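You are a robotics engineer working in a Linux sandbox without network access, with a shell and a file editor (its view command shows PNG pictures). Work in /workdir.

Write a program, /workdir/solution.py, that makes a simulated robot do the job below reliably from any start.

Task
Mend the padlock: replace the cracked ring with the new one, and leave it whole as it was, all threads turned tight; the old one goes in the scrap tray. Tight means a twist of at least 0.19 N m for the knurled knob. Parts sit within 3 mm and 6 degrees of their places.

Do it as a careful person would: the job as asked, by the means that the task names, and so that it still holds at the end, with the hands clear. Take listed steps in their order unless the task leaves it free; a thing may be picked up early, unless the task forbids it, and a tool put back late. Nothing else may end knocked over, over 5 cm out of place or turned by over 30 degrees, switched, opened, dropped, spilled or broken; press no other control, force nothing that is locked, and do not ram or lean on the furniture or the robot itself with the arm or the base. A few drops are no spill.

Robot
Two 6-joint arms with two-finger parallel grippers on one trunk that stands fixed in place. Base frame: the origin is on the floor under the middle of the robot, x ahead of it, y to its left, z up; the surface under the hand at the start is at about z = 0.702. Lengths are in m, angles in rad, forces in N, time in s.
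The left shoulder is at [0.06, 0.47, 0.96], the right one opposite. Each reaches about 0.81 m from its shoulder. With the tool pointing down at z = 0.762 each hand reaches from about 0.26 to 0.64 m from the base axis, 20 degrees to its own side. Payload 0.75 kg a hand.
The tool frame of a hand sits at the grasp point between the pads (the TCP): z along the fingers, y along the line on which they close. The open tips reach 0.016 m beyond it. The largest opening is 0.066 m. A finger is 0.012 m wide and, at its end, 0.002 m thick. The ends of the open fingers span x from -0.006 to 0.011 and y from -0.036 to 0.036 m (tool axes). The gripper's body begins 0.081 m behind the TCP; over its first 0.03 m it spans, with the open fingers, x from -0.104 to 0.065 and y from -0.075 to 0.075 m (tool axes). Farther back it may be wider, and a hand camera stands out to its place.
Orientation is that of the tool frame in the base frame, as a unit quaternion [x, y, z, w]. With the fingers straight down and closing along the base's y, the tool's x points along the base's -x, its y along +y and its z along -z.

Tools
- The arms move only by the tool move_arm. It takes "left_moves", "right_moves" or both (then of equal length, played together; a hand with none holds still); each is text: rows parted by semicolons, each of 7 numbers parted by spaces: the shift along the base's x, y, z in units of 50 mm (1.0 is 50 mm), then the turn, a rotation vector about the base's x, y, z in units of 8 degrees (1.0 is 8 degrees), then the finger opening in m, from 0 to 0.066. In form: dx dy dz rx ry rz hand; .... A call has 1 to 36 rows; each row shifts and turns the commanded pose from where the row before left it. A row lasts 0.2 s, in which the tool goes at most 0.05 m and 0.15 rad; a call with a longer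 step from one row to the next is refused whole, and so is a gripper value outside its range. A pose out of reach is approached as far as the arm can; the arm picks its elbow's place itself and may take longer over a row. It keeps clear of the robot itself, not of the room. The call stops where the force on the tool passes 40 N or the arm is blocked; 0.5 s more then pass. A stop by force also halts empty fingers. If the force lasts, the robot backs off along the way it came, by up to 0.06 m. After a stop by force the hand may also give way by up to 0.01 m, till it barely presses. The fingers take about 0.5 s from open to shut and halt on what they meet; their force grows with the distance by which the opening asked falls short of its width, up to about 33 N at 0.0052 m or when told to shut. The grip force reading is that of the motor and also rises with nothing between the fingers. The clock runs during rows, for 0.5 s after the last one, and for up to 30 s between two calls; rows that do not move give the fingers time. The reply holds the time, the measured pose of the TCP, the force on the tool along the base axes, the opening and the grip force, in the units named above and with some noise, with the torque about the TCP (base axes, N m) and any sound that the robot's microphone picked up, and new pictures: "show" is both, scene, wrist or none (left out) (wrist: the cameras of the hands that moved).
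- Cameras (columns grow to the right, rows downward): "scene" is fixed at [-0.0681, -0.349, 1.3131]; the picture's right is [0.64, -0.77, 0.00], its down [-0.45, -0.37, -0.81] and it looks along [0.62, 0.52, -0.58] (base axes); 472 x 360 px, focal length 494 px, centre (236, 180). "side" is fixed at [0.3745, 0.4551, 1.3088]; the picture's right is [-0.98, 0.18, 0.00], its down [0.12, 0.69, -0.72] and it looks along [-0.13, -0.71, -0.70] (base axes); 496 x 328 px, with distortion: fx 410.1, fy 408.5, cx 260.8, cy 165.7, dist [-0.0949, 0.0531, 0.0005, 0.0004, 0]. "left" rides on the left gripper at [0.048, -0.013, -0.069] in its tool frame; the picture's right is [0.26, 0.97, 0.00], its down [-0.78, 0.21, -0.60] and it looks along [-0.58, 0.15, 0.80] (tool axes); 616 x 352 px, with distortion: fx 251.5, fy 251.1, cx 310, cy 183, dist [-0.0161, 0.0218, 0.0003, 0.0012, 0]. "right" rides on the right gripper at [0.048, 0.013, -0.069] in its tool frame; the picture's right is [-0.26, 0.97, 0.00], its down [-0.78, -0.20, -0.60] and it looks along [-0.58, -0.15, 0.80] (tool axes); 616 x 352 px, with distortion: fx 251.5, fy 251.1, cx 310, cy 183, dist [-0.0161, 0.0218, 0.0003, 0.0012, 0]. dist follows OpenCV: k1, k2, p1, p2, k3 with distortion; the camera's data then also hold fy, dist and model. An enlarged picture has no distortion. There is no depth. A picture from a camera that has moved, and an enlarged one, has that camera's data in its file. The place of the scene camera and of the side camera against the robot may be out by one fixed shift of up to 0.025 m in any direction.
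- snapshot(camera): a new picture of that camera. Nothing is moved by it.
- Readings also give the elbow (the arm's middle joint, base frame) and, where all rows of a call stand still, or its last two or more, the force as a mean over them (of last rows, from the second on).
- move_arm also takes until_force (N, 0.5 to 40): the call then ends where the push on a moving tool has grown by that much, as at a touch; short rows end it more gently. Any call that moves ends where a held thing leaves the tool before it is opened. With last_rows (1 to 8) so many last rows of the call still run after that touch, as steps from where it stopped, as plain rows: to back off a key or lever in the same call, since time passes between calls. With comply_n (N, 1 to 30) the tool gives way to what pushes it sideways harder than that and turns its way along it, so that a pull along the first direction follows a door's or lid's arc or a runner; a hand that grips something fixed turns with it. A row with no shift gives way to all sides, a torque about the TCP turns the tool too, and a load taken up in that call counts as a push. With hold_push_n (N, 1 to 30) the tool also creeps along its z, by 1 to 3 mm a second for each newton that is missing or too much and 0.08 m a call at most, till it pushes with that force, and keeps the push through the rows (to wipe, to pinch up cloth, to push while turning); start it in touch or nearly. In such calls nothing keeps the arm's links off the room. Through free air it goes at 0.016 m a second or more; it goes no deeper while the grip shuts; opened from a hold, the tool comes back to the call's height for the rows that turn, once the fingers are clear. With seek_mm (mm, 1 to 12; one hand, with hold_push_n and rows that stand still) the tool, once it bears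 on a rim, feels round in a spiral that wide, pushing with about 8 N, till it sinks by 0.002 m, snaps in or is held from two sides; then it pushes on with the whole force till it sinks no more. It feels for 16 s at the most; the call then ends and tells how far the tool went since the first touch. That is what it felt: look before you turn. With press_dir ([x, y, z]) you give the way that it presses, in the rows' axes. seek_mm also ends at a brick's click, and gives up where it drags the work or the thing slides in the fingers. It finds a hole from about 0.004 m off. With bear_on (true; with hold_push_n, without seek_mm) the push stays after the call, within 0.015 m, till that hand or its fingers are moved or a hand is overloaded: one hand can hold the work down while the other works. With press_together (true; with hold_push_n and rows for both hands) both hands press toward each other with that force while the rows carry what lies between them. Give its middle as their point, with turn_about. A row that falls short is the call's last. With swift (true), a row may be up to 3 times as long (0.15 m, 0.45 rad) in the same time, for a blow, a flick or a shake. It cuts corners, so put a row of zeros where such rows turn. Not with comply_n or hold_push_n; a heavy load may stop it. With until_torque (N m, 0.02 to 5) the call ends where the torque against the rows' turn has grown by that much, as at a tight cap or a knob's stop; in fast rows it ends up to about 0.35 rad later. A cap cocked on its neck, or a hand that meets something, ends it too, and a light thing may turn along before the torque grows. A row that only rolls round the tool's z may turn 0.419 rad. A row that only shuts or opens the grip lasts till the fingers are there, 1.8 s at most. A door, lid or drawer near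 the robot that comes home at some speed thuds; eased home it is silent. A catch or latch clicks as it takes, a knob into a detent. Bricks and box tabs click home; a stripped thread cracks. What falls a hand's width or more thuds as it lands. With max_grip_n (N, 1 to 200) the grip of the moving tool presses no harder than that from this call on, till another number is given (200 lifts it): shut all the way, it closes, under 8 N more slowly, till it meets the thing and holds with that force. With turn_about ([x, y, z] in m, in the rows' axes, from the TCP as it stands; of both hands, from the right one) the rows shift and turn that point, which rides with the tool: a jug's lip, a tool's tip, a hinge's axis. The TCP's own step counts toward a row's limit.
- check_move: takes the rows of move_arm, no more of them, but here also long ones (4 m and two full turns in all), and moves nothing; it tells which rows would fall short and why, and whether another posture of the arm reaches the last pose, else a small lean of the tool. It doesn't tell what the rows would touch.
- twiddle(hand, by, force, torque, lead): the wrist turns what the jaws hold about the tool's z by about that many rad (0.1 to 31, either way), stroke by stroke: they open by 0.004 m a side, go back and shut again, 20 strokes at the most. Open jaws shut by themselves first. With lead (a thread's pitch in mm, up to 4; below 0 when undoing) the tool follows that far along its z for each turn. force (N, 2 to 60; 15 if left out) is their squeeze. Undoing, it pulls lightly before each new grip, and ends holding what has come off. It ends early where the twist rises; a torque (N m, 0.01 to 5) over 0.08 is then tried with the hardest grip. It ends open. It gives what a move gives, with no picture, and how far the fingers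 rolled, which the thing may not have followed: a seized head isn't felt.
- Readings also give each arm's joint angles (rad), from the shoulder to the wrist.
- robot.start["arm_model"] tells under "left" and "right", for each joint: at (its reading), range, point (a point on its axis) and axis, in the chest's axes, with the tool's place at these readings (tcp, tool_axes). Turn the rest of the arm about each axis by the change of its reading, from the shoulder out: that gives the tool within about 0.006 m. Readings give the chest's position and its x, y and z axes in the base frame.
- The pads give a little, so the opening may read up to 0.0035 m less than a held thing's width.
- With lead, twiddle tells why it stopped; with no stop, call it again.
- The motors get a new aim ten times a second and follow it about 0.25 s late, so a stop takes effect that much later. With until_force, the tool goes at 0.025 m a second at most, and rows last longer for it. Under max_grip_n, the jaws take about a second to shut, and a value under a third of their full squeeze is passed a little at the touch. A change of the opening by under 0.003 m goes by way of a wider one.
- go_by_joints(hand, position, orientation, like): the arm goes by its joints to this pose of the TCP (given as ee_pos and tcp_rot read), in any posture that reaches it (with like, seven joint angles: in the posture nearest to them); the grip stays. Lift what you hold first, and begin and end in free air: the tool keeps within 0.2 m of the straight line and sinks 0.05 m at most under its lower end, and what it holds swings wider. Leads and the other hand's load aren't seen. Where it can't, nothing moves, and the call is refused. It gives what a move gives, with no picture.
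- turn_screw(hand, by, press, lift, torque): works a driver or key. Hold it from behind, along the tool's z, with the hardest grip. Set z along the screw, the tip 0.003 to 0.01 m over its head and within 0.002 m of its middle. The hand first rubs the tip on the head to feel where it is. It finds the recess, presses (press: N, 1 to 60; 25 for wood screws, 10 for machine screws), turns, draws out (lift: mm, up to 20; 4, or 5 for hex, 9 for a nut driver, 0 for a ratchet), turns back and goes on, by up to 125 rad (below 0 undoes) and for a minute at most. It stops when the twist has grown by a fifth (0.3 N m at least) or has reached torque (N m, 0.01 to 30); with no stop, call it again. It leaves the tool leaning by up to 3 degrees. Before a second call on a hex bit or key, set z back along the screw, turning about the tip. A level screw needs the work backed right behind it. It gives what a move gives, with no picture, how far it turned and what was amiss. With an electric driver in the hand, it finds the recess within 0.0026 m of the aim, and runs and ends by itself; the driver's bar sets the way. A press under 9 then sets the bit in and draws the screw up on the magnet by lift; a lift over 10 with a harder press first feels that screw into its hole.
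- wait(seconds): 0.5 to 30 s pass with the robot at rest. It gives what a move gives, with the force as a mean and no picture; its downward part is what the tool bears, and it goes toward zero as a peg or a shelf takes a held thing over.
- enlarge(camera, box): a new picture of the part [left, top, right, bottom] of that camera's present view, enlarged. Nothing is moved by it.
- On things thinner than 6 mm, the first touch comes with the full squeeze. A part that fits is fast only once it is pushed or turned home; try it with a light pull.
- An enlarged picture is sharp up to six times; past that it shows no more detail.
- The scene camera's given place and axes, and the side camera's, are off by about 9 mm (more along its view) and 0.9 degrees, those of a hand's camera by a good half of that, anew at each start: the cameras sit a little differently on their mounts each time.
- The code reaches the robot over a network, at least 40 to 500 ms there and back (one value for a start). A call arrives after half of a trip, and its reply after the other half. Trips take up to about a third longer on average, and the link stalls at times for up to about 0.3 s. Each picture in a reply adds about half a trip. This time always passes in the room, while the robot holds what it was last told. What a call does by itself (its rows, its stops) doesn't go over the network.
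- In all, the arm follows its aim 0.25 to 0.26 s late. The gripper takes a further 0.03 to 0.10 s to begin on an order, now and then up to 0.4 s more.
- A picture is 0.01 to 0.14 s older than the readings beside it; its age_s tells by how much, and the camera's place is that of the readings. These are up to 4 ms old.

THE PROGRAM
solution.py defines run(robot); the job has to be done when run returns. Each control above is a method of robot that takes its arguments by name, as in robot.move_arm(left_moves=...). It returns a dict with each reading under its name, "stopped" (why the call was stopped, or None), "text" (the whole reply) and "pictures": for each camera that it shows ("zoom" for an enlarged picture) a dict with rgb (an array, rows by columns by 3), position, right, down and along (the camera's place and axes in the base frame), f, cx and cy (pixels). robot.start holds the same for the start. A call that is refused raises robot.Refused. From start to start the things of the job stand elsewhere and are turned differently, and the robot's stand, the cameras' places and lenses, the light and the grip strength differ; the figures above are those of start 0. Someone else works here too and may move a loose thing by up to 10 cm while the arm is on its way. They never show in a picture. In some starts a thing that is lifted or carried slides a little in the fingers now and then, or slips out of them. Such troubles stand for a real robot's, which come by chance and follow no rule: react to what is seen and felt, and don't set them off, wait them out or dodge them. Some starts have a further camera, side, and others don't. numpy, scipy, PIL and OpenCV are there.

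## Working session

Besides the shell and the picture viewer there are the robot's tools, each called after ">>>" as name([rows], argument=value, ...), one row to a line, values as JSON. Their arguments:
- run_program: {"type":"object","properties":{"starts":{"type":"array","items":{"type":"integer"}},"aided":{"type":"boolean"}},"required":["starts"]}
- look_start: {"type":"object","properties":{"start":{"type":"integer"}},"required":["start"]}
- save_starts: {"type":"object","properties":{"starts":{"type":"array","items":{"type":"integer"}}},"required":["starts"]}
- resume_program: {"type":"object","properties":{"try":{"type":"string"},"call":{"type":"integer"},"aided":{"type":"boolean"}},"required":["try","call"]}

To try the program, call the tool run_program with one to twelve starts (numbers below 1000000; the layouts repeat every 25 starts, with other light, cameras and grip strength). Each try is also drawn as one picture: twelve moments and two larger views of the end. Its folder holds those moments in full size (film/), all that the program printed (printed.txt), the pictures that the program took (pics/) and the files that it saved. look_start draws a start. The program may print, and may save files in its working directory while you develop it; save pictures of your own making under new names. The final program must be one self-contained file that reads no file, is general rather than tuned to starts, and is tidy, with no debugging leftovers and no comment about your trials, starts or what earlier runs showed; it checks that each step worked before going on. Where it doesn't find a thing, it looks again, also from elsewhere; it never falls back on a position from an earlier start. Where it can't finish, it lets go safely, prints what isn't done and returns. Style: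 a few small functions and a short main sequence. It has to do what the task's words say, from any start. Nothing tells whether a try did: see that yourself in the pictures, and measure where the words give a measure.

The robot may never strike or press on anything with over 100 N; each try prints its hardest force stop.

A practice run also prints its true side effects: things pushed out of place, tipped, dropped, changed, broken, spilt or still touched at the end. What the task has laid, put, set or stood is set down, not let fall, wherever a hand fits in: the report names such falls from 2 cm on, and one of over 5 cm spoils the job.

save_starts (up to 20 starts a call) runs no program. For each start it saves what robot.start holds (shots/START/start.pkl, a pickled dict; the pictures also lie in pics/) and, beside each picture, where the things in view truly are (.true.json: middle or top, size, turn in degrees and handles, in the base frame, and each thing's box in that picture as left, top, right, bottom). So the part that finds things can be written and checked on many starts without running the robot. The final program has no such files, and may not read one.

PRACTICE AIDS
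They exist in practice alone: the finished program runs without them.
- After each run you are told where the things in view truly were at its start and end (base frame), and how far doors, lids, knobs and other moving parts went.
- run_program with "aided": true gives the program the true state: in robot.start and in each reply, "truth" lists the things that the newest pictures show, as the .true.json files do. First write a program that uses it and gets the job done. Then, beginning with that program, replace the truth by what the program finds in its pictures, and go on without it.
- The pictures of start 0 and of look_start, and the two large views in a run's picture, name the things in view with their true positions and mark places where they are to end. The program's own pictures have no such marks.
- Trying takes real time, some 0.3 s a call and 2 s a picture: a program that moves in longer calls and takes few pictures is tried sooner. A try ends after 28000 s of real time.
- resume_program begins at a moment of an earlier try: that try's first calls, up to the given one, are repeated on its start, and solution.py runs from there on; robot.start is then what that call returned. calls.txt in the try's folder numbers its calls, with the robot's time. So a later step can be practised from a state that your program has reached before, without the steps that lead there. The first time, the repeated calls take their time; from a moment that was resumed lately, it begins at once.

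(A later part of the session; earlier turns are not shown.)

```bash
cd /workdir && cat dev/p1_shapes.py dev/p2_vision.py
```

```text
"""Mend the letter padlock: knob off, end plate off, change the top ring, end plate on, knob on and tight.

Unless said otherwise, poses are in the board's frame: the origin on its top under the spindle, x toward the pin."""
import contextlib
import functools
import itertools

import cv2
import numpy as np
from numpy.linalg import inv, norm
from scipy.spatial import ConvexHull
from scipy.spatial.transform import Rotation

MM, DEG, QUARTER = 0.001, np.pi / 180, np.pi / 2
OPEN = 0.066


class Trouble(Exception):
    """A step did not work."""


# ---------------------------------------------------------------- poses and shapes

def pose(shift=(0, 0, 0), turn=(0, 0, 0)):
    """4x4 pose from a shift and a rotation vector."""
    T = np.eye(4)
    T[:3, :3], T[:3, 3] = cv2.Rodrigues(np.array(turn, float))[0], shift
    return T


def carry(T, points):
    return np.asarray(points) @ T[:3, :3].T + T[:3, 3]


def gap(a, b):
    """Shift and rotation vector that lead from pose a to pose b."""
    return np.r_[b[:3, 3] - a[:3, 3], Rotation.from_matrix(b[:3, :3] @ a[:3, :3].T).as_rotvec()]


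def moved(T, step):
    """Pose T shifted, and turned about its own origin, by a step as gap gives it."""
    out = pose(turn=step[3:]) @ T
    out[:3, 3] = T[:3, 3] + step[:3]
    return out


def raised(T, height):
    return pose([0, 0, height]) @ T


def spun(angle):
    return pose(turn=[0, 0, angle])


def pitched(angle):
    return pose(turn=[0, angle, 0])


def lean(T):
    return np.arccos(np.clip(T[..., 2, 2], -1, 1))


def spread(*sigmas):
    return np.diag(np.square(sigmas))


def ramp(value, low, high):
    return np.clip((value - low) / (high - low), 0, 1)


def loop(x0, x1, half, radius, z):
    """Outline of a rectangle with rounded corners at height z; sizes in mm."""
    corners = [(x1 - radius, half - radius), (x0 + radius, half - radius),
               (x0 + radius, radius - half), (x1 - radius, radius - half)]
    return np.array([[x + radius * np.cos(a), y + radius * np.sin(a), z] for k, (x, y) in enumerate(corners)
                     for a in np.linspace(k, k + 1, 11) * np.pi / 2]) * MM


def circle(radius, z, x=0):
    return loop(x - radius, x + radius, radius, radius, z)


TINTS = {
    'wood': lambda r, g, b: np.maximum(ramp(r - b, 25, 45) * ramp(g - b - .3 * (r - b), 0, 8) * ramp(g / r, 1.1, 1.03)
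                                       * ramp(b / r, .17, .3), ramp(np.minimum(r, g), 185, 205)),
    'brass': lambda r, g, b: ramp(r, 35, 60) * ramp(g / r, .4, .5) * ramp(g / r, 1.05, .95) * ramp(b / r, .36, .24),
    'blue': lambda r, g, b: ramp(b / g, 1.15, 1.4) * ramp(b / r, 1.05, 1.4),
    'red': lambda r, g, b: ramp(r / g, 1.2, 1.45) * ramp(g - b - .3 * (r - b), 4, -4),
    'steel': lambda r, g, b: ramp(g / r, .5, .62) * ramp(g / r, 1.3, 1.1) * ramp(b / r, .2, .35) * ramp(b / r, 1.4, 1.15),
    'dark': lambda r, g, b: ramp(r, 110, 60),
    'any': lambda r, g, b: 0 * r + .5,
}


class Shape:
    """A convex body, which in pictures may consist of several convex parts.

    Rims are further edges, each with +1 if it shows whole from above, -1 if from below, else 0. Edges are looked for
    only above the given z; on a body with two faces, above means toward the camera."""

    def __init__(self, tint, layers, rims=(), above=-1.0, parts=()):
        self.tint, self.points, self.rims, self.above, self.parts = tint, np.vstack(layers), rims, above, parts or [self]
        self.planes = np.unique(ConvexHull(self.points).equations.round(6), axis=0)
        self.size, self.core = np.ptp(self.points, axis=0), self.points * [0.62, 0.62, 0]

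    def beyond(self, T, points):
        """How far each point lies outside each face of the body at pose T."""
        return carry(inv(T), points) @ self.planes[:, :3].T + self.planes[:, 3]


def distance(points, bodies):
    """Distance of each point from the nearest of the bodies, each a shape with its pose."""
    return np.min([shape.beyond(T, points).max(axis=-1) for shape, T, *_ in bodies], axis=0)


def box(xs, ys, zs):
    return Shape('any', [[[x * MM, y * MM, z * MM] for x in xs for y in ys for z in zs]])


BOARD = Shape('wood', [loop(-85, 85, 170, 0, z) for z in (-10, 0)])
BOARD_TOP = Shape('wood', [BOARD.points], [(loop(-18.5, 56.6, 18.5, 0, 9.5), 1)], above=-0.1 * MM)
POCKET = box((-36, 73), (-36, 36), (-200, 9.5))
GROUND = [(shape, np.eye(4)) for shape in (POCKET, box((-85, 85), (-170, 170), (-200, 0)), box((-900, 900), (-900, 900), (-200, -10)))]
SHELF = box((168, 900), (-900, 900), (90, 260))
TRUNK = box((-900, 168), (-900, 900), (0, 940))     # in the base frame
TRAY = Shape('red', [loop(-x, x, x - 5, r, z) for x, r, z in ((38, 3, -11), (41.5, 5.5, -8.5), (42.7, 8.4, 10.7))])
TRAY_WALLS = [box((39.5 * s, 42.5 * s), (-37.5, 37.5), (-11, 11)) for s in (1, -1)] + [
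    box((-42.5, 42.5), (34.5 * s, 37.5 * s), (-11, 11)) for s in (1, -1)]
TRAY_FLOOR = box((-42.5, 42.5), (-37.5, 37.5), (-11, -7))
STUD_TOP = 79 * MM
FRAME = [Shape('brass', [loop(-17.8, 55.8, 17.8, 11.4, z) for z in (9.5, 12)], above=11 * MM),
         Shape('any', [circle(17.7, 12), circle(17.7, 46.8), circle(16.5, 48)], above=13 * MM),
         Shape('any', [circle(6, z, 44) for z in (12, 61)], above=13 * MM),
         Shape('any', [circle(2.9, z, 44) for z in (61, 69)], above=62 * MM),
         Shape('any', [circle(6, z) for z in (48, 61)], above=49 * MM),
         Shape('any', [circle(3.8, 61), circle(3.8, 77.7), circle(2.7, 79)], above=62 * MM)]
RING = Shape('blue', [circle(r, z * s) for r, z in ((17.7, 4.8), (16.5, 6)) for s in (1, -1)],
             [(circle(r, 4.8 * s)[::way], s) for r, way in ((7.2, 1), (17.7, -1)) for s in (1, -1)], 4 * MM)
LETTERS = [[12, 25, 21, 3, 31, 26, 28, 19, 16, 18],     # A to H round a ring, each as one line (x, y, ...) in a cell of 45 by 28
           [14, 14, 25, 14, 29, 11, 29, 7, 25, 4, 14, 4, 14, 25, 26, 24, 30, 22, 30, 17, 25, 14],
           [30, 8, 27, 4, 19, 4, 14, 8, 14, 19, 19, 25, 26, 25, 31, 21],
           [14, 4, 24, 4, 31, 10, 31, 19, 24, 25, 14, 25, 14, 4],
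           [29, 4, 15, 4, 15, 14, 28, 14, 15, 14, 15, 25, 30, 25],
           [29, 4, 16, 4, 16, 16, 29, 16, 16, 16, 16, 26],
           [30, 7, 25, 4, 19, 4, 13, 9, 13, 20, 18, 24, 25, 24, 31, 22, 31, 16, 25, 16],
           [14, 4, 14, 25, 14, 14, 30, 14, 30, 4, 30, 25]]
PLATE = Shape('brass', [loop(-36.8, 36.8, 17.8, 11.4, z) for z in (-4, 4)],
              [(circle(4.4, 4 * s, x), s) for x in (25, -19) for s in (1, -1)])
HEAD = Shape('any', [circle(r, z) for r, z in ((9.4, -4.6), (13.5, -2.6), (13.5, 7.8), (10.75, 11))],
             [(circle(r, z), up) for r, z, up in ((9.4, -4.6, 0), (13.5, -2.6, 0), (13.5, 7.8, 0), (10.75, 11, 1))])
NECK = Shape('any', [circle(9, -11), circle(9, -4.6)], [(circle(r, -11), -1) for r in (9, 4.2)])
KNOB = Shape('steel', [HEAD.points[44:], circle(9, -11)], parts=[HEAD, NECK])
FINGERS = [Shape('dark', [np.array([[9, -.08, 16], [9, 1.6, 16], [-1.05, -.08, 16], [-1.05, 1.6, 16], [18.75, 4.5, -34],
                                    [18.75, 23.75, -34], [-17.8, 4.5, -34], [-30, 24, -34]]) * [MM, s * MM, MM]],
                 above=-6 * MM) for s in (1, -1)]
KNUCKLES = [Shape('dark', [[[x * MM, s * y * MM, z * MM] for y in (3, 26) for x, z in
                            ((19, -32), (28, -38), (31, -47), (27, -80), (-36, -80), (-36, -40))]]) for s in (1, -1)]


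# ---------------------------------------------------------------- pictures

class Picture:
    """An undistorted picture with its camera's pose and the bodies (shape, pose, margin) that stand in its view."""

    def __init__(self, data):
        rgb, self.f, self.bodies, self.earlier, self.streaks = data['rgb'], data['f'], [], None, {}
        self.centre, self.size = np.array([data['cx'], data['cy']]) - 0.5, np.array(rgb.shape[1::-1])
        if 'dist' in data:
            lens = np.array([[self.f, 0, self.centre[0]], [0, self.f, self.centre[1]], [0, 0, 1]])
            rgb = cv2.undistort(rgb, lens, np.array(data['dist']))
        self.rgb = cv2.GaussianBlur(rgb.astype(np.float32), (0, 0), 0.6)
        axes = np.array([data['right'], data['down'], data['along']]).T
        self.pose = pose(data['position'], Rotation.from_matrix(axes).as_rotvec())

    def project(self, points):
        seen = carry(inv(self.pose), points)
        return seen[..., :2] / np.maximum(seen[..., 2:], 2 * MM) * self.f + self.centre

    def colours(self, pixels):
        pixels = np.clip(pixels, 0, self.size - 1).astype(np.float32)
        return cv2.remap(self.rgb, pixels, None, cv2.INTER_LINEAR)

    def clear(self, points, bodies):
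        """Whether none of the bodies stands between the camera and each of the points."""
        clear = np.ones(points.shape[:-1], bool)
        for shape, T, margin in bodies:
            eye = shape.beyond(T, self.pose[:3, 3])
            closing = eye - shape.beyond(T, points[clear]) + 1e-12
            crossing = (eye - margin) / closing
            enters = np.where(closing > 0, crossing, 0).max(axis=-1, initial=0)
            clear[clear] = enters > np.where(closing < 0, crossing, 1).min(axis=-1, initial=1)
        return clear

    def sees(self, points, more=()):
        """Whether the points are in the picture with no body before them."""
        seen = (abs(self.project(points) - self.size / 2) < self.size / 2 - 3).all(axis=-1)
        seen[seen] = self.clear(points[seen], [*self.bodies, *more])
        return seen

    def agreement(self, pixels, normals, blur):
        """How clearly, from -1 to 1, edges run through the pixels across the normals, the picture being blurred that much."""
        blur = 1.3 ** round(np.log(max(blur, 0.7)) / np.log(1.3))
        if blur not in self.streaks:
            smooth = cv2.GaussianBlur(np.sqrt(self.rgb + 10), (0, 0), blur) * blur
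            slope = cv2.Sobel(smooth, -1, 1, 0) + 1j * cv2.Sobel(smooth, -1, 0, 1)
            self.streaks[blur] = (slope ** 2).sum(axis=2) / ((abs(slope) ** 2).sum(axis=2) + 2)
        column, row = np.moveaxis(np.clip(np.rint(pixels), 0, self.size - 1).astype(int), -1, 0)
        return (self.streaks[blur][row, column] @ (normals @ [1, -1j]) ** 2).real / (len(normals) + 5)

    def changed(self, points):
        """How much, from 0 to 1, the points look different from what an earlier picture from the same place showed."""
        if self.earlier is None:
            return 0
        now, pixels = self.colours(self.project(points)), self.earlier.project(points)
        differences = [norm(np.sqrt(now + 10) - np.sqrt(self.earlier.colours(pixels + shift) + 10), axis=-1)
                       for shift in itertools.product((-1, 0, 1), repeat=2)]
        return ramp(np.min(differences, axis=0), 0.8, 2.5) * self.earlier.sees(points)


def tinted(name, colours):
    return TINTS[name](*np.moveaxis(colours + 4, -1, 0))


def trace(pic, T, path, side=1):
    """Points every few pixels round a closed path on a thing at pose T, with their normals in the picture."""
    path = np.vstack([path, path[0]])
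    steps = np.diff(pic.project(carry(T, path)), axis=0)
    run = np.r_[0, np.cumsum(np.minimum(norm(steps, axis=1), 900) + 1e-9)]
    at = np.arange(0.5, run[-1], min(4, run[-1] / 24 + 0.1))
    normals = steps[np.searchsorted(run, at) - 1] @ [[0, -side], [side, 0]]
    return np.array([np.interp(at, run, c) for c in path.T]).T, normals / (norm(normals, axis=1)[:, None] + 1e-12)


def outline(pic, T, shape):
    """Points on the silhouette and the facing rims of a shape at pose T, with normals that lead out of it."""
    eye, rows = (inv(T) @ pic.pose)[:3, 3], []
    for part in shape.parts:
        order = cv2.convexHull(pic.project(carry(T, part.points)).astype(np.float32), returnPoints=False)[:, 0]
        face = round(eye[2] / norm(eye)) if len(part.rims) > 1 else 1
        for path, up in (part.points[order], None), *part.rims:
            points, normals = trace(pic, T, path, up or 1)
            screens = [(other, T, 0.3 * MM) for other in shape.parts if other is not part]
            screens += [] if up is None or (eye[2] - path[0, 2]) * up > 0 else [(part, T, -0.05 * MM)]
            keep = ((points[:, 2] * face > part.above) | (face == 0)) & pic.clear(carry(T, points), screens)
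            rows.append(np.hstack([carry(T, points), normals])[keep])
    return np.hsplit(np.vstack(rows), [3])


def edges(pic, tint, pixels, normals, reach):
    """Offsets along the normals of the best edge within reach (pixels), and whether there is one."""
    along = np.arange(-reach - 2, reach + 2.1, 0.5)
    lines = pixels[:, None] + along[:, None] * normals[:, None]
    across = (normals @ [[0, 1], [-1, 0]])[:, None]
    colour = sum(pic.colours(lines + k * across) for k in (-1, 0, 1)) / 3
    slope, inside = norm(colour[:, 5:-3] - colour[:, 3:-5], axis=2), tinted(tint, colour)
    peak = (slope >= np.roll(slope, 1, 1)) & (slope >= np.roll(slope, -1, 1)) & (slope > 6)
    peak[:, [0, -1]] = False
    near = np.exp(-(along[4:-4] / reach) ** 2)
    score = peak * np.sqrt(slope) * near * (0.1 + inside[:, :-8]) * (1.4 - inside[:, 8:])
    row, best = np.arange(len(score)), np.maximum(score.argmax(axis=1), 1)
    a, b, c = (slope[row, best + k] for k in (-1, 0, 1))
    return along[4 + best] + np.clip(0.25 * (a - c) / (a - 2 * b + c - 1e-6), -.5, .5), score.max(axis=1) > 0


def sightings(pic, pieces, reach):
    """Visible outline points of shapes at their poses, with normals, the offsets of their edges and which have one."""
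    rows = [np.zeros((0, 7))]
    for shape, T in pieces:
        points, normals = outline(pic, T, shape)
        keep = pic.sees(points, [(other, at, 0.3 * MM) for other, at in pieces if other is not shape])
        if keep.any():
            found = edges(pic, shape.tint, pic.project(points[keep]), normals[keep], reach)
            rows.append(np.column_stack([points[keep], normals[keep], *found]))
    rows = np.vstack(rows)
    return rows[:, :3], rows[:, 3:5], rows[:, 5], rows[:, 6] > 0


def fit(pic, pieces, T, doubt, reach, step=np.zeros(6)):
    """Fit a thing (shapes with their poses on it) to the picture's edges. T and the covariance doubt are the guess.

    Gives the step from T in the thing's own frame, the covariance that is left and the share of its outline found."""
    left, share, grain = doubt, 0.0, max(1, pic.f / 400)
    for reach in grain * np.geomspace(reach, 2.5, 2 + int(2 * np.log(reach / 2.5))):
        now = T @ pose(step[:3], step[3:])
        points, normals, offset, found = sightings(pic, [(shape, now @ at) for shape, at in pieces], reach)
        if len(points) < 12:
            return step, doubt, 0.0
        pixels = pic.project(points)
        nudges = [T @ pose(s[:3], s[3:]) @ inv(now) for s in step + 1e-5 * np.eye(6)]
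        slopes = np.array([((pic.project(carry(n, points)) - pixels) * normals).sum(1) for n in nudges]).T / 1e-5
        wanted = offset + slopes @ step
        for width in reach * np.array([1, .6, .4, .3, .3]):
            weight = found / (1 + ((wanted - slopes @ step) / width) ** 2) ** 2 / (0.8 + reach / 8) ** 2
            left = inv(inv(doubt) + slopes.T @ (slopes * weight[:, None]))
            step = left @ slopes.T @ (weight * wanted)
        good = found & (abs(wanted - slopes @ step) < 1.2 * grain)
        share = good.sum() / (len(good) + 5)
    DEBUG(pic, pixels, good)  #dev
    return step, left, share


def square(half, cell):
    """Points of a level grid round the origin."""
    count = int(half / cell)
    return np.mgrid[-count:count + 1, -count:count + 1, :1][..., 0].transpose(1, 2, 0) * cell


def match(pics, shape, centre, half, turns):
    """Level poses within half (x, y) of the centre at which the shape stands out by its tint or as a change, best first."""
    def mean(area):
        sums = [cv2.filter2D(layer, -1, area / area.sum())[near] for layer in (votes, views)]
        return sums[0] / (sums[1] + 0.5)

    cell, rim, radius = shape.size[0] / 60 + MM, shape.size[1] / 6, norm(shape.size[:2]) / 2
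    grid, around = square(max(half) + radius + rim, cell) + centre, square(radius + rim, cell)
    near, top = (abs(grid - centre)[..., :2] < half).all(axis=-1), grid + [0, 0, shape.points[:, 2].max()]
    votes, views, scores = 0.0, 0.0, []
    for pic in pics:
        colours, seen = pic.colours(pic.project(top)), pic.sees(top)
        more = tinted('red', colours) + 3 * tinted('brass', colours) if shape is BOARD else 2 * pic.changed(top)
        votes, views = votes + (2 * tinted(shape.parts[0].tint, colours) + more - 1) * seen, views + seen
    for turn in turns:
        out = shape.beyond(raised(spun(turn), MM), around).max(axis=-1)
        scores.append((mean(out < 0) - mean((out >= 0) & (out < rim))) / 2)
    scores, spots = np.array(scores), grid[near]
    while scores.max() > 0.12:
        turn, spot = np.unravel_index(scores.argmax(), scores.shape)
        NOTE('match', thing=shape.tint, score=scores.max(), T=pose(spots[spot], [0, 0, turns[turn]]))  #dev
        yield pose(spots[spot], [0, 0, turns[turn]])
        scores[:, norm(spots - spots[spot], axis=1) < 1.5 * radius] = 0


def read_letters(pics, T, known):
    """The pose T of a ring, turned so that its letters run upright from its x axis; None if they can't be read.

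    If they are known to do so roughly, less of them has to be made out."""
    def strokes(band):
        return np.subtract(*(cv2.GaussianBlur(np.tile(band, 3), (0, 0), blur) for blur in (1, 4)))[:, 360:720]

    def overlap(a, b):
        return np.fft.irfft((np.fft.rfft(a) * np.fft.rfft(b).conj()).sum(axis=-2))

    angle, z = np.meshgrid(np.arange(360) * DEG, np.linspace(4.1, -4.1, 28) * MM)
    outward = np.dstack([np.cos(angle), np.sin(angle), 0 * z])
    points = carry(T, outward * RING.size[0] / 2 + z[..., None] * [0, 0, 1])
    lines = [np.reshape(line, (-1, 2)) + [45 * k, 0] for k, line in enumerate(LETTERS)]
    letters = strokes(cv2.polylines(np.zeros(z.shape, np.float32), lines, False, 1, 3))
    wanted = np.array([[np.roll(np.rot90(letters, 2 * flip), rise, 0) for flip in (0, 1)] for rise in range(-6, 7)])
    scores, share, nearby = np.zeros((2, 360)), 0, np.arange(-15, 16)
    for pic in pics:
        rays = pic.pose[:3, 3] - points
        seen = pic.sees(points) & ((outward @ T[:3, :3].T * rays).sum(axis=2) > 0.15 * norm(rays, axis=2))
        shown = strokes(pic.colours(pic.project(points))[..., 1]) * seen
        likeness = overlap(shown, wanted) / (norm(shown) * np.sqrt(abs(overlap(seen, wanted ** 2))) + 1e-6)
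        scores, share = scores + likeness.max(axis=0) * seen.mean(), share + seen.mean()
    scores /= max(share, 0.19)
    scores[0, nearby] += 0.12 * known
    flip, turn = np.unravel_index(scores.argmax(), scores.shape)
    best, scores[flip, (turn + nearby) % 360] = scores.max(), 0
    NOTE('letters', score=float(best), next=float(scores.max()), flip=int(flip), turn=int((turn + 180) % 360 - 180), seen=share)  #dev
    return T @ spun(turn * DEG) @ pose(turn=[flip * np.pi, 0, 0]) if best > max(scores.max(), 0.55) + 0.12 else None


def cracked(pic, T):
    """Whether a thin dark line runs right across the face that a ring at pose T turns to the camera."""
    (angle, radius), facing = np.meshgrid(np.arange(360) * DEG, np.linspace(9, 15, 13)), -T[:3, 2] @ pic.pose[:3, 2]
    points = carry(T, np.dstack([radius * np.cos(angle), radius * np.sin(angle), np.full(angle.shape, 6 * np.sign(facing))]) * MM)
    seen = pic.sees(points) & (abs(facing) > 0.5)
    blue = pic.colours(pic.project(points))[..., 2] * seen
    dark = seen & (blue < 0.45 * np.minimum(np.roll(blue, 15, 1), np.roll(blue, -15, 1)))
    return dark.any(axis=1).mean() > 0.8


def credit(pic, shape, T, colour=0.5, blur=0.3 * MM, shifts=np.zeros((1, 3))):
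    """How well, up to 1, the picture shows the edges of a shape at pose T, for each of some small shifts.

    The wrong colour takes that share of it away."""
    (points, normals), core = outline(pic, T, shape), carry(T, shape.core[::4])
    seen, core = pic.sees(points), core[pic.sees(core)]
    if not len(core) or not seen.any():
        return np.zeros(len(shifts))
    some = np.flatnonzero(seen)[::seen.sum() // 150 + 1]
    offsets = (pic.project(T[:3, 3] + shifts) - pic.project(T[:3, 3]))[:, None]
    edge = pic.agreement(pic.project(points[some]) + offsets, normals[some], blur * pic.f / norm(gap(T, pic.pose)[:3]))
    tint = tinted(shape.tint, pic.colours(pic.project(core) + offsets)).mean(axis=1)
    return edge * ramp(seen.mean(), 0, 0.5) * (1 - colour * ramp(tint, 0.5, 0))


def slide(pic, shape, T, slack):
    """The pose T, shifted level by up to slack to where the shape shows best."""
    shifts = square(slack, MM).reshape(-1, 3)
    return pose(shifts[credit(pic, shape, T, blur=0.8 * MM, shifts=shifts).argmax()]) @ T


def refine(pic, shape, T, doubt, reach=8, axes=np.eye(4)):
    """Pose of a shape fitted from the guess T, whose doubt is given along the axes of another pose."""
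    about = pose(T[:3, 3] - axes[:3, 3]) @ axes
    step = fit(pic, [(shape, inv(about) @ T)], about, doubt, reach)[0]
    return about @ pose(step[:3], step[3:]) @ inv(about) @ T
```

```bash
cd /workdir && cat dev/p3_arm.py
```

```text
# ---------------------------------------------------------------- the arm

DOWN = pose(turn=[0, np.pi, 0])
JOINTS = [0, 1, 3, 4, 5, 6]
FRICTION = np.array([4, 13, 6, 2, 2, 7]) * 0.001        # how far each joint trails its aim, rad
DROOP = np.array([0, -21, -10, 0, 0, 0]) * 0.001        # about how far it sags under the arm's weight
GIVE = np.array([0, -4, -1.8, 0, 0, 0]) * 0.001         # and under each newton in the hand
JITTER = np.array([0, .6, -1.3, 0, 1, 0])               # how the joints stray together from one move to the next
REACH = 0.6032                                          # shoulder to wrist
HAND = 0.2                                              # wrist to TCP
LEAST_WRIST_BEND = 0.2                                  # a straighter wrist can't swing the tool every way
FIRST_DOUBT = spread(*[.008] * 3, *[.05] * 3, .02, .02, .01, .003, .003, .1, *[.006] * 3, *[.01] * 3)
PUSHED = spread(*[0] * 6, .005, .005, 0, 0, 0, .1, *[0] * 6)


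def hand(tips, yaw=0.0, tilt=0.0):
    """Pose of a tool that points down with its fingertips at a place and its camera looking along yaw."""
    return pose(tips, [0, 0, yaw]) @ pose(turn=[0, -tilt, 0]) @ DOWN @ pose([-3 * MM, 0, -16 * MM])


def fingers(opening, shapes=FINGERS + KNUCKLES):
    return [(shape, pose([0, opening / 2 * (-1) ** k, 0])) for k, shape in enumerate(shapes)]


class Arm:
    """One arm. From its own pictures it learns 18 errors: of its joints, of the board's pose, of its camera's mount."""

    def __init__(self, robot, name):
        self.robot, self.name = robot, name
        model, chest = robot.start['arm_model'][name], np.array(robot.start['chest position'])
        self.zero, self.limits = np.array(model['at'])[JOINTS], np.array(model['range'])[JOINTS].T
        self.limits[0, 4] = LEAST_WRIST_BEND
        self.pivots = np.array(model['point'])[JOINTS] + chest
        self.axes = np.array([np.array(model['axis'][j]) / norm(model['axis'][j]) for j in JOINTS])
        self.home = pose(model['tcp'] + chest, Rotation.from_matrix(np.transpose(model['tool_axes'])).as_rotvec())
        self.leftward = np.r_[0, 0, 0, 0, 0, -np.sign(self.axes[5] @ self.home[:3, 2])]
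        self.lens = Picture(robot.start['pictures'][name])
        self.take(robot.start)
        self.rough_mount = inv(self.forward(self.read)[0]) @ self.lens.pose
        self.aim, self.grip, self.burden, self.droop = None, OPEN, 0, DROOP
        self.assume(np.eye(4))

    def assume(self, board):
        """Start learning afresh from a rough pose of the board in the base frame."""
        self.rough_board, self.errors, self.doubt, self.looked = board, np.zeros(18), FIRST_DOUBT, self.read
        self.views, self.viewed = [], []

    @property
    def q(self):
        return self.read + self.errors[:6]

    @property
    def sag(self):
        return self.droop + self.burden * GIVE

    @property
    def board(self):
        """The board's pose in the base frame."""
        return self.rough_board @ pose(self.errors[6:9], self.errors[9:12])

    @property
    def mount(self):
        return self.rough_mount @ pose(self.errors[12:15], self.errors[15:])

    @property
    def tool(self):
        return self.tool_at(self.q)

    @property
    def shoulder(self):
        return carry(inv(self.board), self.pivots[1])

    def tool_at(self, q):
        return inv(self.board) @ self.forward(q)[0]

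    def forward(self, q):
        """Tool pose in the base frame at joint angles q, and the Jacobian there."""
        T, axes, pivots = np.eye(4), [], []
        for axis, pivot, angle in zip(self.axes, self.pivots, q - self.zero):
            axes.append(T[:3, :3] @ axis)
            pivots.append(carry(T, pivot))
            turn = pose(turn=axis * angle)
            turn[:3, 3] = pivot - turn[:3, :3] @ pivot
            T = T @ turn
        T = T @ self.home
        return T, np.hstack([np.cross(axes, T[:3, 3] - pivots), axes]).T

    def stretch(self, tools):
        """Line from the shoulder to the wrist at each tool pose, and how far it goes beyond the arm's reach."""
        wrist = tools[..., :3, 3] - HAND * tools[..., :3, 2] - self.shoulder
        least_bend = np.maximum(0.175 - wrist[..., 2] / REACH, 0.065)
        return wrist, norm(wrist, axis=-1) - REACH * np.cos(least_bend)

    def inverse(self, T):
        """Joint angles that put the tool at T, leaning it a little at the end of the reach; or None."""
        for _ in range(3):
            wrist, over = self.stretch(T)
            T = moved(T, np.r_[0, 0, 0, np.cross(T[:3, 2], wrist) / REACH * np.clip(over, 0, 5 * MM) / HAND])
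        q = np.array([self.zero[0], .5, 1.3, 0, 1.3, 0])
        for _ in range(30):
            now, jacobian = self.forward(q)
            miss = gap(now, self.board @ T)
            if abs(miss).max() < 2e-5:
                return q if (q == np.clip(q, *self.limits * .99)).all() else None
            step = np.linalg.solve(jacobian.T @ jacobian + 1e-6 * np.eye(6), jacobian.T @ miss)
            q = q + step * min(1, 0.5 / abs(step[:5]).max())
            q[2], q[5] = max(q[2], 0.25), (q[5] + np.pi) % (2 * np.pi) - np.pi
        return None

    def reach(self, T):
        q = self.inverse(T)
        if q is None:
            raise Trouble('a pose is out of reach')
        return q

    def effort(self, tools):
        """How awkward each of the tool poses is; infinite where it is out of reach."""
        (wrist, over), tilt = self.stretch(tools), np.pi - lean(tools)
        roll = np.arctan2((tools[..., :3, 1] * wrist).sum(axis=-1), -(tools[..., :3, 0] * wrist).sum(axis=-1))
        return np.where((over < 0) & (tilt < 50 * DEG) & (abs(roll) < 2.75),
                        tilt + 0.01 * roll ** 2 + 0.6 * ramp(over, -0.033, 0) + 0.3 * ramp(over, -0.006, 0), np.inf)

    def take(self, reply):
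        """Take in the readings of a reply; the tool's place refines the joint angles, which come rounded."""
        self.stopped = reply['stopped'] or 'would meet' in reply['text'] and 'the arm would meet the robot'
        self.opening = reply[self.name + '_opening']
        q = np.array(reply[self.name + '_joint angles'])[JOINTS]
        T, jacobian = self.forward(q)
        self.pull, self.twist = -reply[self.name + '_force'][2], -T[:3, 2] @ reply[self.name + '_wrist_torque']
        miss = reply[self.name + '_ee_pos'] - T[:3, 3]
        self.read = q + jacobian[:3].T @ np.linalg.solve(jacobian[:3] @ jacobian[:3].T + 0.005 * np.eye(3), miss)

    def jump(self, q):
        """Go to joint angles through free air by an absolute command, which rids the aim of the errors that rows add up."""
        aim = q - self.errors[:6] + self.sag
        T = self.forward(aim)[0]
        self.take(self.robot.go_by_joints(hand=self.name, position=T[:3, 3].tolist(),
                                          orientation=Rotation.from_matrix(T[:3, :3]).as_quat().tolist(),
                                          like=np.insert(aim, 2, 0).tolist()))
        self.aim = self.read + self.sag if self.stopped else aim
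        if self.stopped:
            raise Trouble(self.stopped)

    def renew_aim(self):
        """Jump on the spot, if the robot allows it here."""
        with contextlib.suppress(self.robot.Refused):
            self.jump(self.q)

    def row(self, a, b):
        """The step from one joint aim to another in the units of move_arm."""
        return gap(self.forward(a)[0], self.forward(b)[0]) / ([.05] * 3 + [8 * DEG] * 3)

    def stages(self, a, b):
        """Joint aims that lead from a to b in steps short enough for a row."""
        row, rolls = self.row(a, b), abs(b - a)[:5].max() < 1e-9
        aims = np.linspace(a, b, int(max(norm(row[:3]) / 0.7, norm(row[3:]) / (2.99 if rolls else 1))) + 2)
        return [b] if len(aims) == 2 else [q for ends in zip(aims, aims[1:]) for q in self.stages(*ends)]

    def send(self, aims, **options):
        """Command a series of joint aims."""
        aims = [q for a, b in zip([self.aim, *aims], aims) for q in self.stages(a, b)]
        for first in range(0, len(aims), 36):
            chunk = [self.aim] + aims[first:first + 36]
            text = '; '.join(' '.join('%.5f' % v for v in (*self.row(a, b), self.grip)) for a, b in zip(chunk, chunk[1:]))
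            self.take(self.robot.move_arm(**{self.name + '_moves': text}, **options))
            self.aim = self.read + self.sag if self.stopped else chunk[-1]
            if self.stopped and 'torque grew' in self.stopped:
                return
            if self.stopped:
                raise Trouble(self.stopped)

    def follow(self, path, free=True):
        """Go along a series of joint angles, leading each joint by its sag and friction. Free moves teach the sag."""
        steps = np.diff([self.q, *path], axis=0)
        leads = np.sign(steps) * FRICTION * (abs(steps) * len(path) > 0.002)
        self.send(path + leads - self.errors[:6] + self.sag)
        if free and norm(gap(self.tool, self.tool_at(path[-1])) * [1, 1, 1, .1, .1, .1]) > 0.025:
            self.renew_aim()
            raise Trouble('the %s arm is held up' % self.name)
        if free:
            lag = self.aim - self.read - self.sag
            lag -= np.clip(lag - (lag - leads[-1])[4] * JITTER, -FRICTION, FRICTION)
            self.droop = np.clip(self.droop + lag / 4, DROOP - 0.012, DROOP + 0.012)
        NOTE('follow', miss=gap(self.tool, self.tool_at(path[-1])), err=path[-1] - self.q, sag=self.sag)  #dev

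    def glide(self, T, speed=0.05, free=True):
        """Take the tool straight to T."""
        start = self.tool
        way = gap(start, T)
        count = int(max(norm(way[:3]) / (0.2 * speed), norm(way[3:]) / 0.1)) + 2
        self.follow([self.reach(moved(start, way * (k + 1) / count)) for k in range(count)], free)

    def small_step(self, miss):
        """Joint step that takes out a small miss with shoulder and wrist, leaning the tool, as the other joints stray more.

        The elbow only bends back where the arm is overstretched."""
        jacobian = self.forward(self.q)[1][[0, 1, 2, 5]]
        step = np.r_[0, 0, 0.06 * ramp(self.stretch(self.tool)[1], 0, 3 * MM), 0, 0, 0]
        wanted = np.r_[self.board[:3, :3] @ miss[:3], miss[5]] - jacobian @ step
        step[[1, 3, 4, 5]] = np.linalg.solve(jacobian[:, [1, 3, 4, 5]], wanted)
        return step.clip(-.08, .08)

    def nudge(self, miss, free=True):
        self.follow(self.q + np.outer([0.5, 1], self.small_step(miss)), free)

    def stir(self, T, radius):
        """Press down and feel round over the place of T in a spiral, out and back."""
        miss = gap(self.tool, T) * [1, 1, 0, 0, 0, 1]
        spiral = [radius * np.sin(a / 4) * np.r_[np.cos(a), np.sin(a), 0, 0, 0, 0] for a in np.linspace(0, 4 * np.pi, 17)]
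        self.send([self.read + self.sag - 5 * GIVE + self.small_step(miss + offset) for offset in spiral])

    def settle(self, T, within=1.2 * MM, level=2.5 * MM):
        """Take the tool straight to T and go on correcting till it is that near, sideways and in height."""
        for tries in range(14):
            miss, ease = gap(self.tool, T), 1 + 0.1 * max(tries - 4, 0)
            NOTE('settle', miss=miss)  #dev
            miss[2] *= abs(miss[2]) > level * ease
            if norm(miss[3:5]) > 2 * DEG * ease or norm(miss * [1, 1, .5, 0, 0, .06]) > 6 * MM:
                self.glide(T)
            elif miss[2] or norm(miss * [1, 1, 0, 0, 0, .02]) > within * ease:
                self.nudge(miss)
            else:
                return
        if norm(gap(self.tool, T)[:3]) > 4 * MM:
            raise Trouble('something is in the way of the hand')

    def lower(self, T):
        """Feel down to T in short steps, stopping at what is in the way; gives the height that is left."""
        for height in np.arange(-1.5 * MM, self.tool[2, 3] - T[2, 3] - MM, 4 * MM)[::-1]:
            self.nudge(gap(self.tool, raised(T, height)), free=False)
            NOTE('lower', miss=gap(self.tool, raised(T, height)), pull=self.pull)  #dev
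            if self.tool[2, 3] - T[2, 3] > height + 2.5 * MM and self.pull < -2.5:
                break
        NOTE('lowered', miss=gap(self.tool, T))  #dev
        return self.tool[2, 3] - T[2, 3]

    def roll(self, turn, pace=0.41, pressing=False, **options):
        """Roll the wrist to the left, by pace in each row, with the other joints at ease unless pressing."""
        aim = self.aim if pressing else self.read + self.sag
        self.send(np.linspace(aim, aim + turn * self.leftward, int(abs(turn) / pace) + 2), **options)

        self.grip, self.burden = opening, 0
        self.send([self.aim])

    def picture(self, at=None, zoom=1.0):
        """A picture from the hand, enlarged round the point at; it is taken again if the arm has crept since its reading."""
        size = self.lens.size
        self.lens.pose = self.tool @ self.mount
        middle = size / 2 if at is None else self.lens.project(at)
        corner = np.clip(middle - size / zoom / 2, 0, size - size / zoom)
        box = [int(v) for v in np.r_[corner, corner + size / zoom]]
        for _ in range(3):
            pic = Picture(self.robot.enlarge(camera=self.name, box=box)['pictures']['zoom'])
            if abs(gap(self.forward(self.read)[0] @ self.rough_mount, pic.pose)[2]) < 1.3 * MM:
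                break
            self.take(self.robot.wait(seconds=0.5))
        pic.read, pic.opening = self.read, self.opening
        return self.posed(pic)

    def posed(self, pic, bodies=()):
        """The picture with its camera's pose and the fingers in its view as they are now believed to have been."""
        tool = self.tool_at(pic.read + self.errors[:6])
        margin = MM + 1.5 * np.sqrt(self.doubt[12, 12])
        pic.pose, pic.bodies = tool @ self.mount, [(s, tool @ at, margin) for s, at in fingers(pic.opening)] + list(bodies)
        return pic

    def learn(self, pic, pieces, eye, reach, scatter, least_share=0.7):
        """Correct the errors by a thing's edges, tried from scattered guesses; eye() is the camera's pose against it."""
        errors, effect = self.errors, []
        pic.pose = eye()
        for self.errors in errors + 1e-5 * np.eye(18):
            effect.append(gap(np.eye(4), pic.pose @ inv(eye())) / 1e-5)
        self.errors, effect = errors, np.transpose(effect)
        doubt = effect @ self.doubt @ effect.T + spread(*[0.1 * MM] * 3, *[0.001] * 3)
        shifts = {0, -scatter, scatter}
        fits = [fit(pic, pieces, np.eye(4), doubt, reach, np.r_[x, y, 0, 0, 0, 0]) for x in shifts for y in shifts]
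        step, left, share = max(fits, key=lambda found: found[2])
        NOTE('learn', step=step, share=share)  #dev
        if share > least_share:
            gain = self.doubt @ effect.T @ inv(doubt)
            self.errors, self.doubt = errors + gain @ step, self.doubt - gain @ (doubt - left) @ gain.T
        return share > least_share

    def sight_board(self, pic, bodies, reach=8, scatter=0.0, least_share=0.7):
        travel = min(abs(pic.read - self.looked).max(), 1)
        self.doubt = self.doubt + spread(.002, .003, .003, .004, .004, .004, *[0] * 12) * (0.1 + travel)
        self.looked = pic.read
        return self.learn(self.posed(pic, bodies), [(BOARD if reach > 10 else BOARD_TOP, np.eye(4))],
                          lambda: self.tool_at(pic.read + self.errors[:6]) @ self.mount, reach, scatter, least_share)

    def regain_board(self, pic, bodies):
        """Allow that the board has been pushed or turned, if the picture then shows it very clearly."""
        doubt, self.doubt = self.doubt, self.doubt + PUSHED
        if self.sight_board(pic, bodies, 25, 6 * MM, least_share=0.85):
            return True
        self.doubt = doubt
        return False

    def sight_fingers(self, pic):
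        pic.bodies = []
        return self.learn(pic, fingers(pic.opening, FINGERS), lambda: self.mount, 16, 6 * MM)
```

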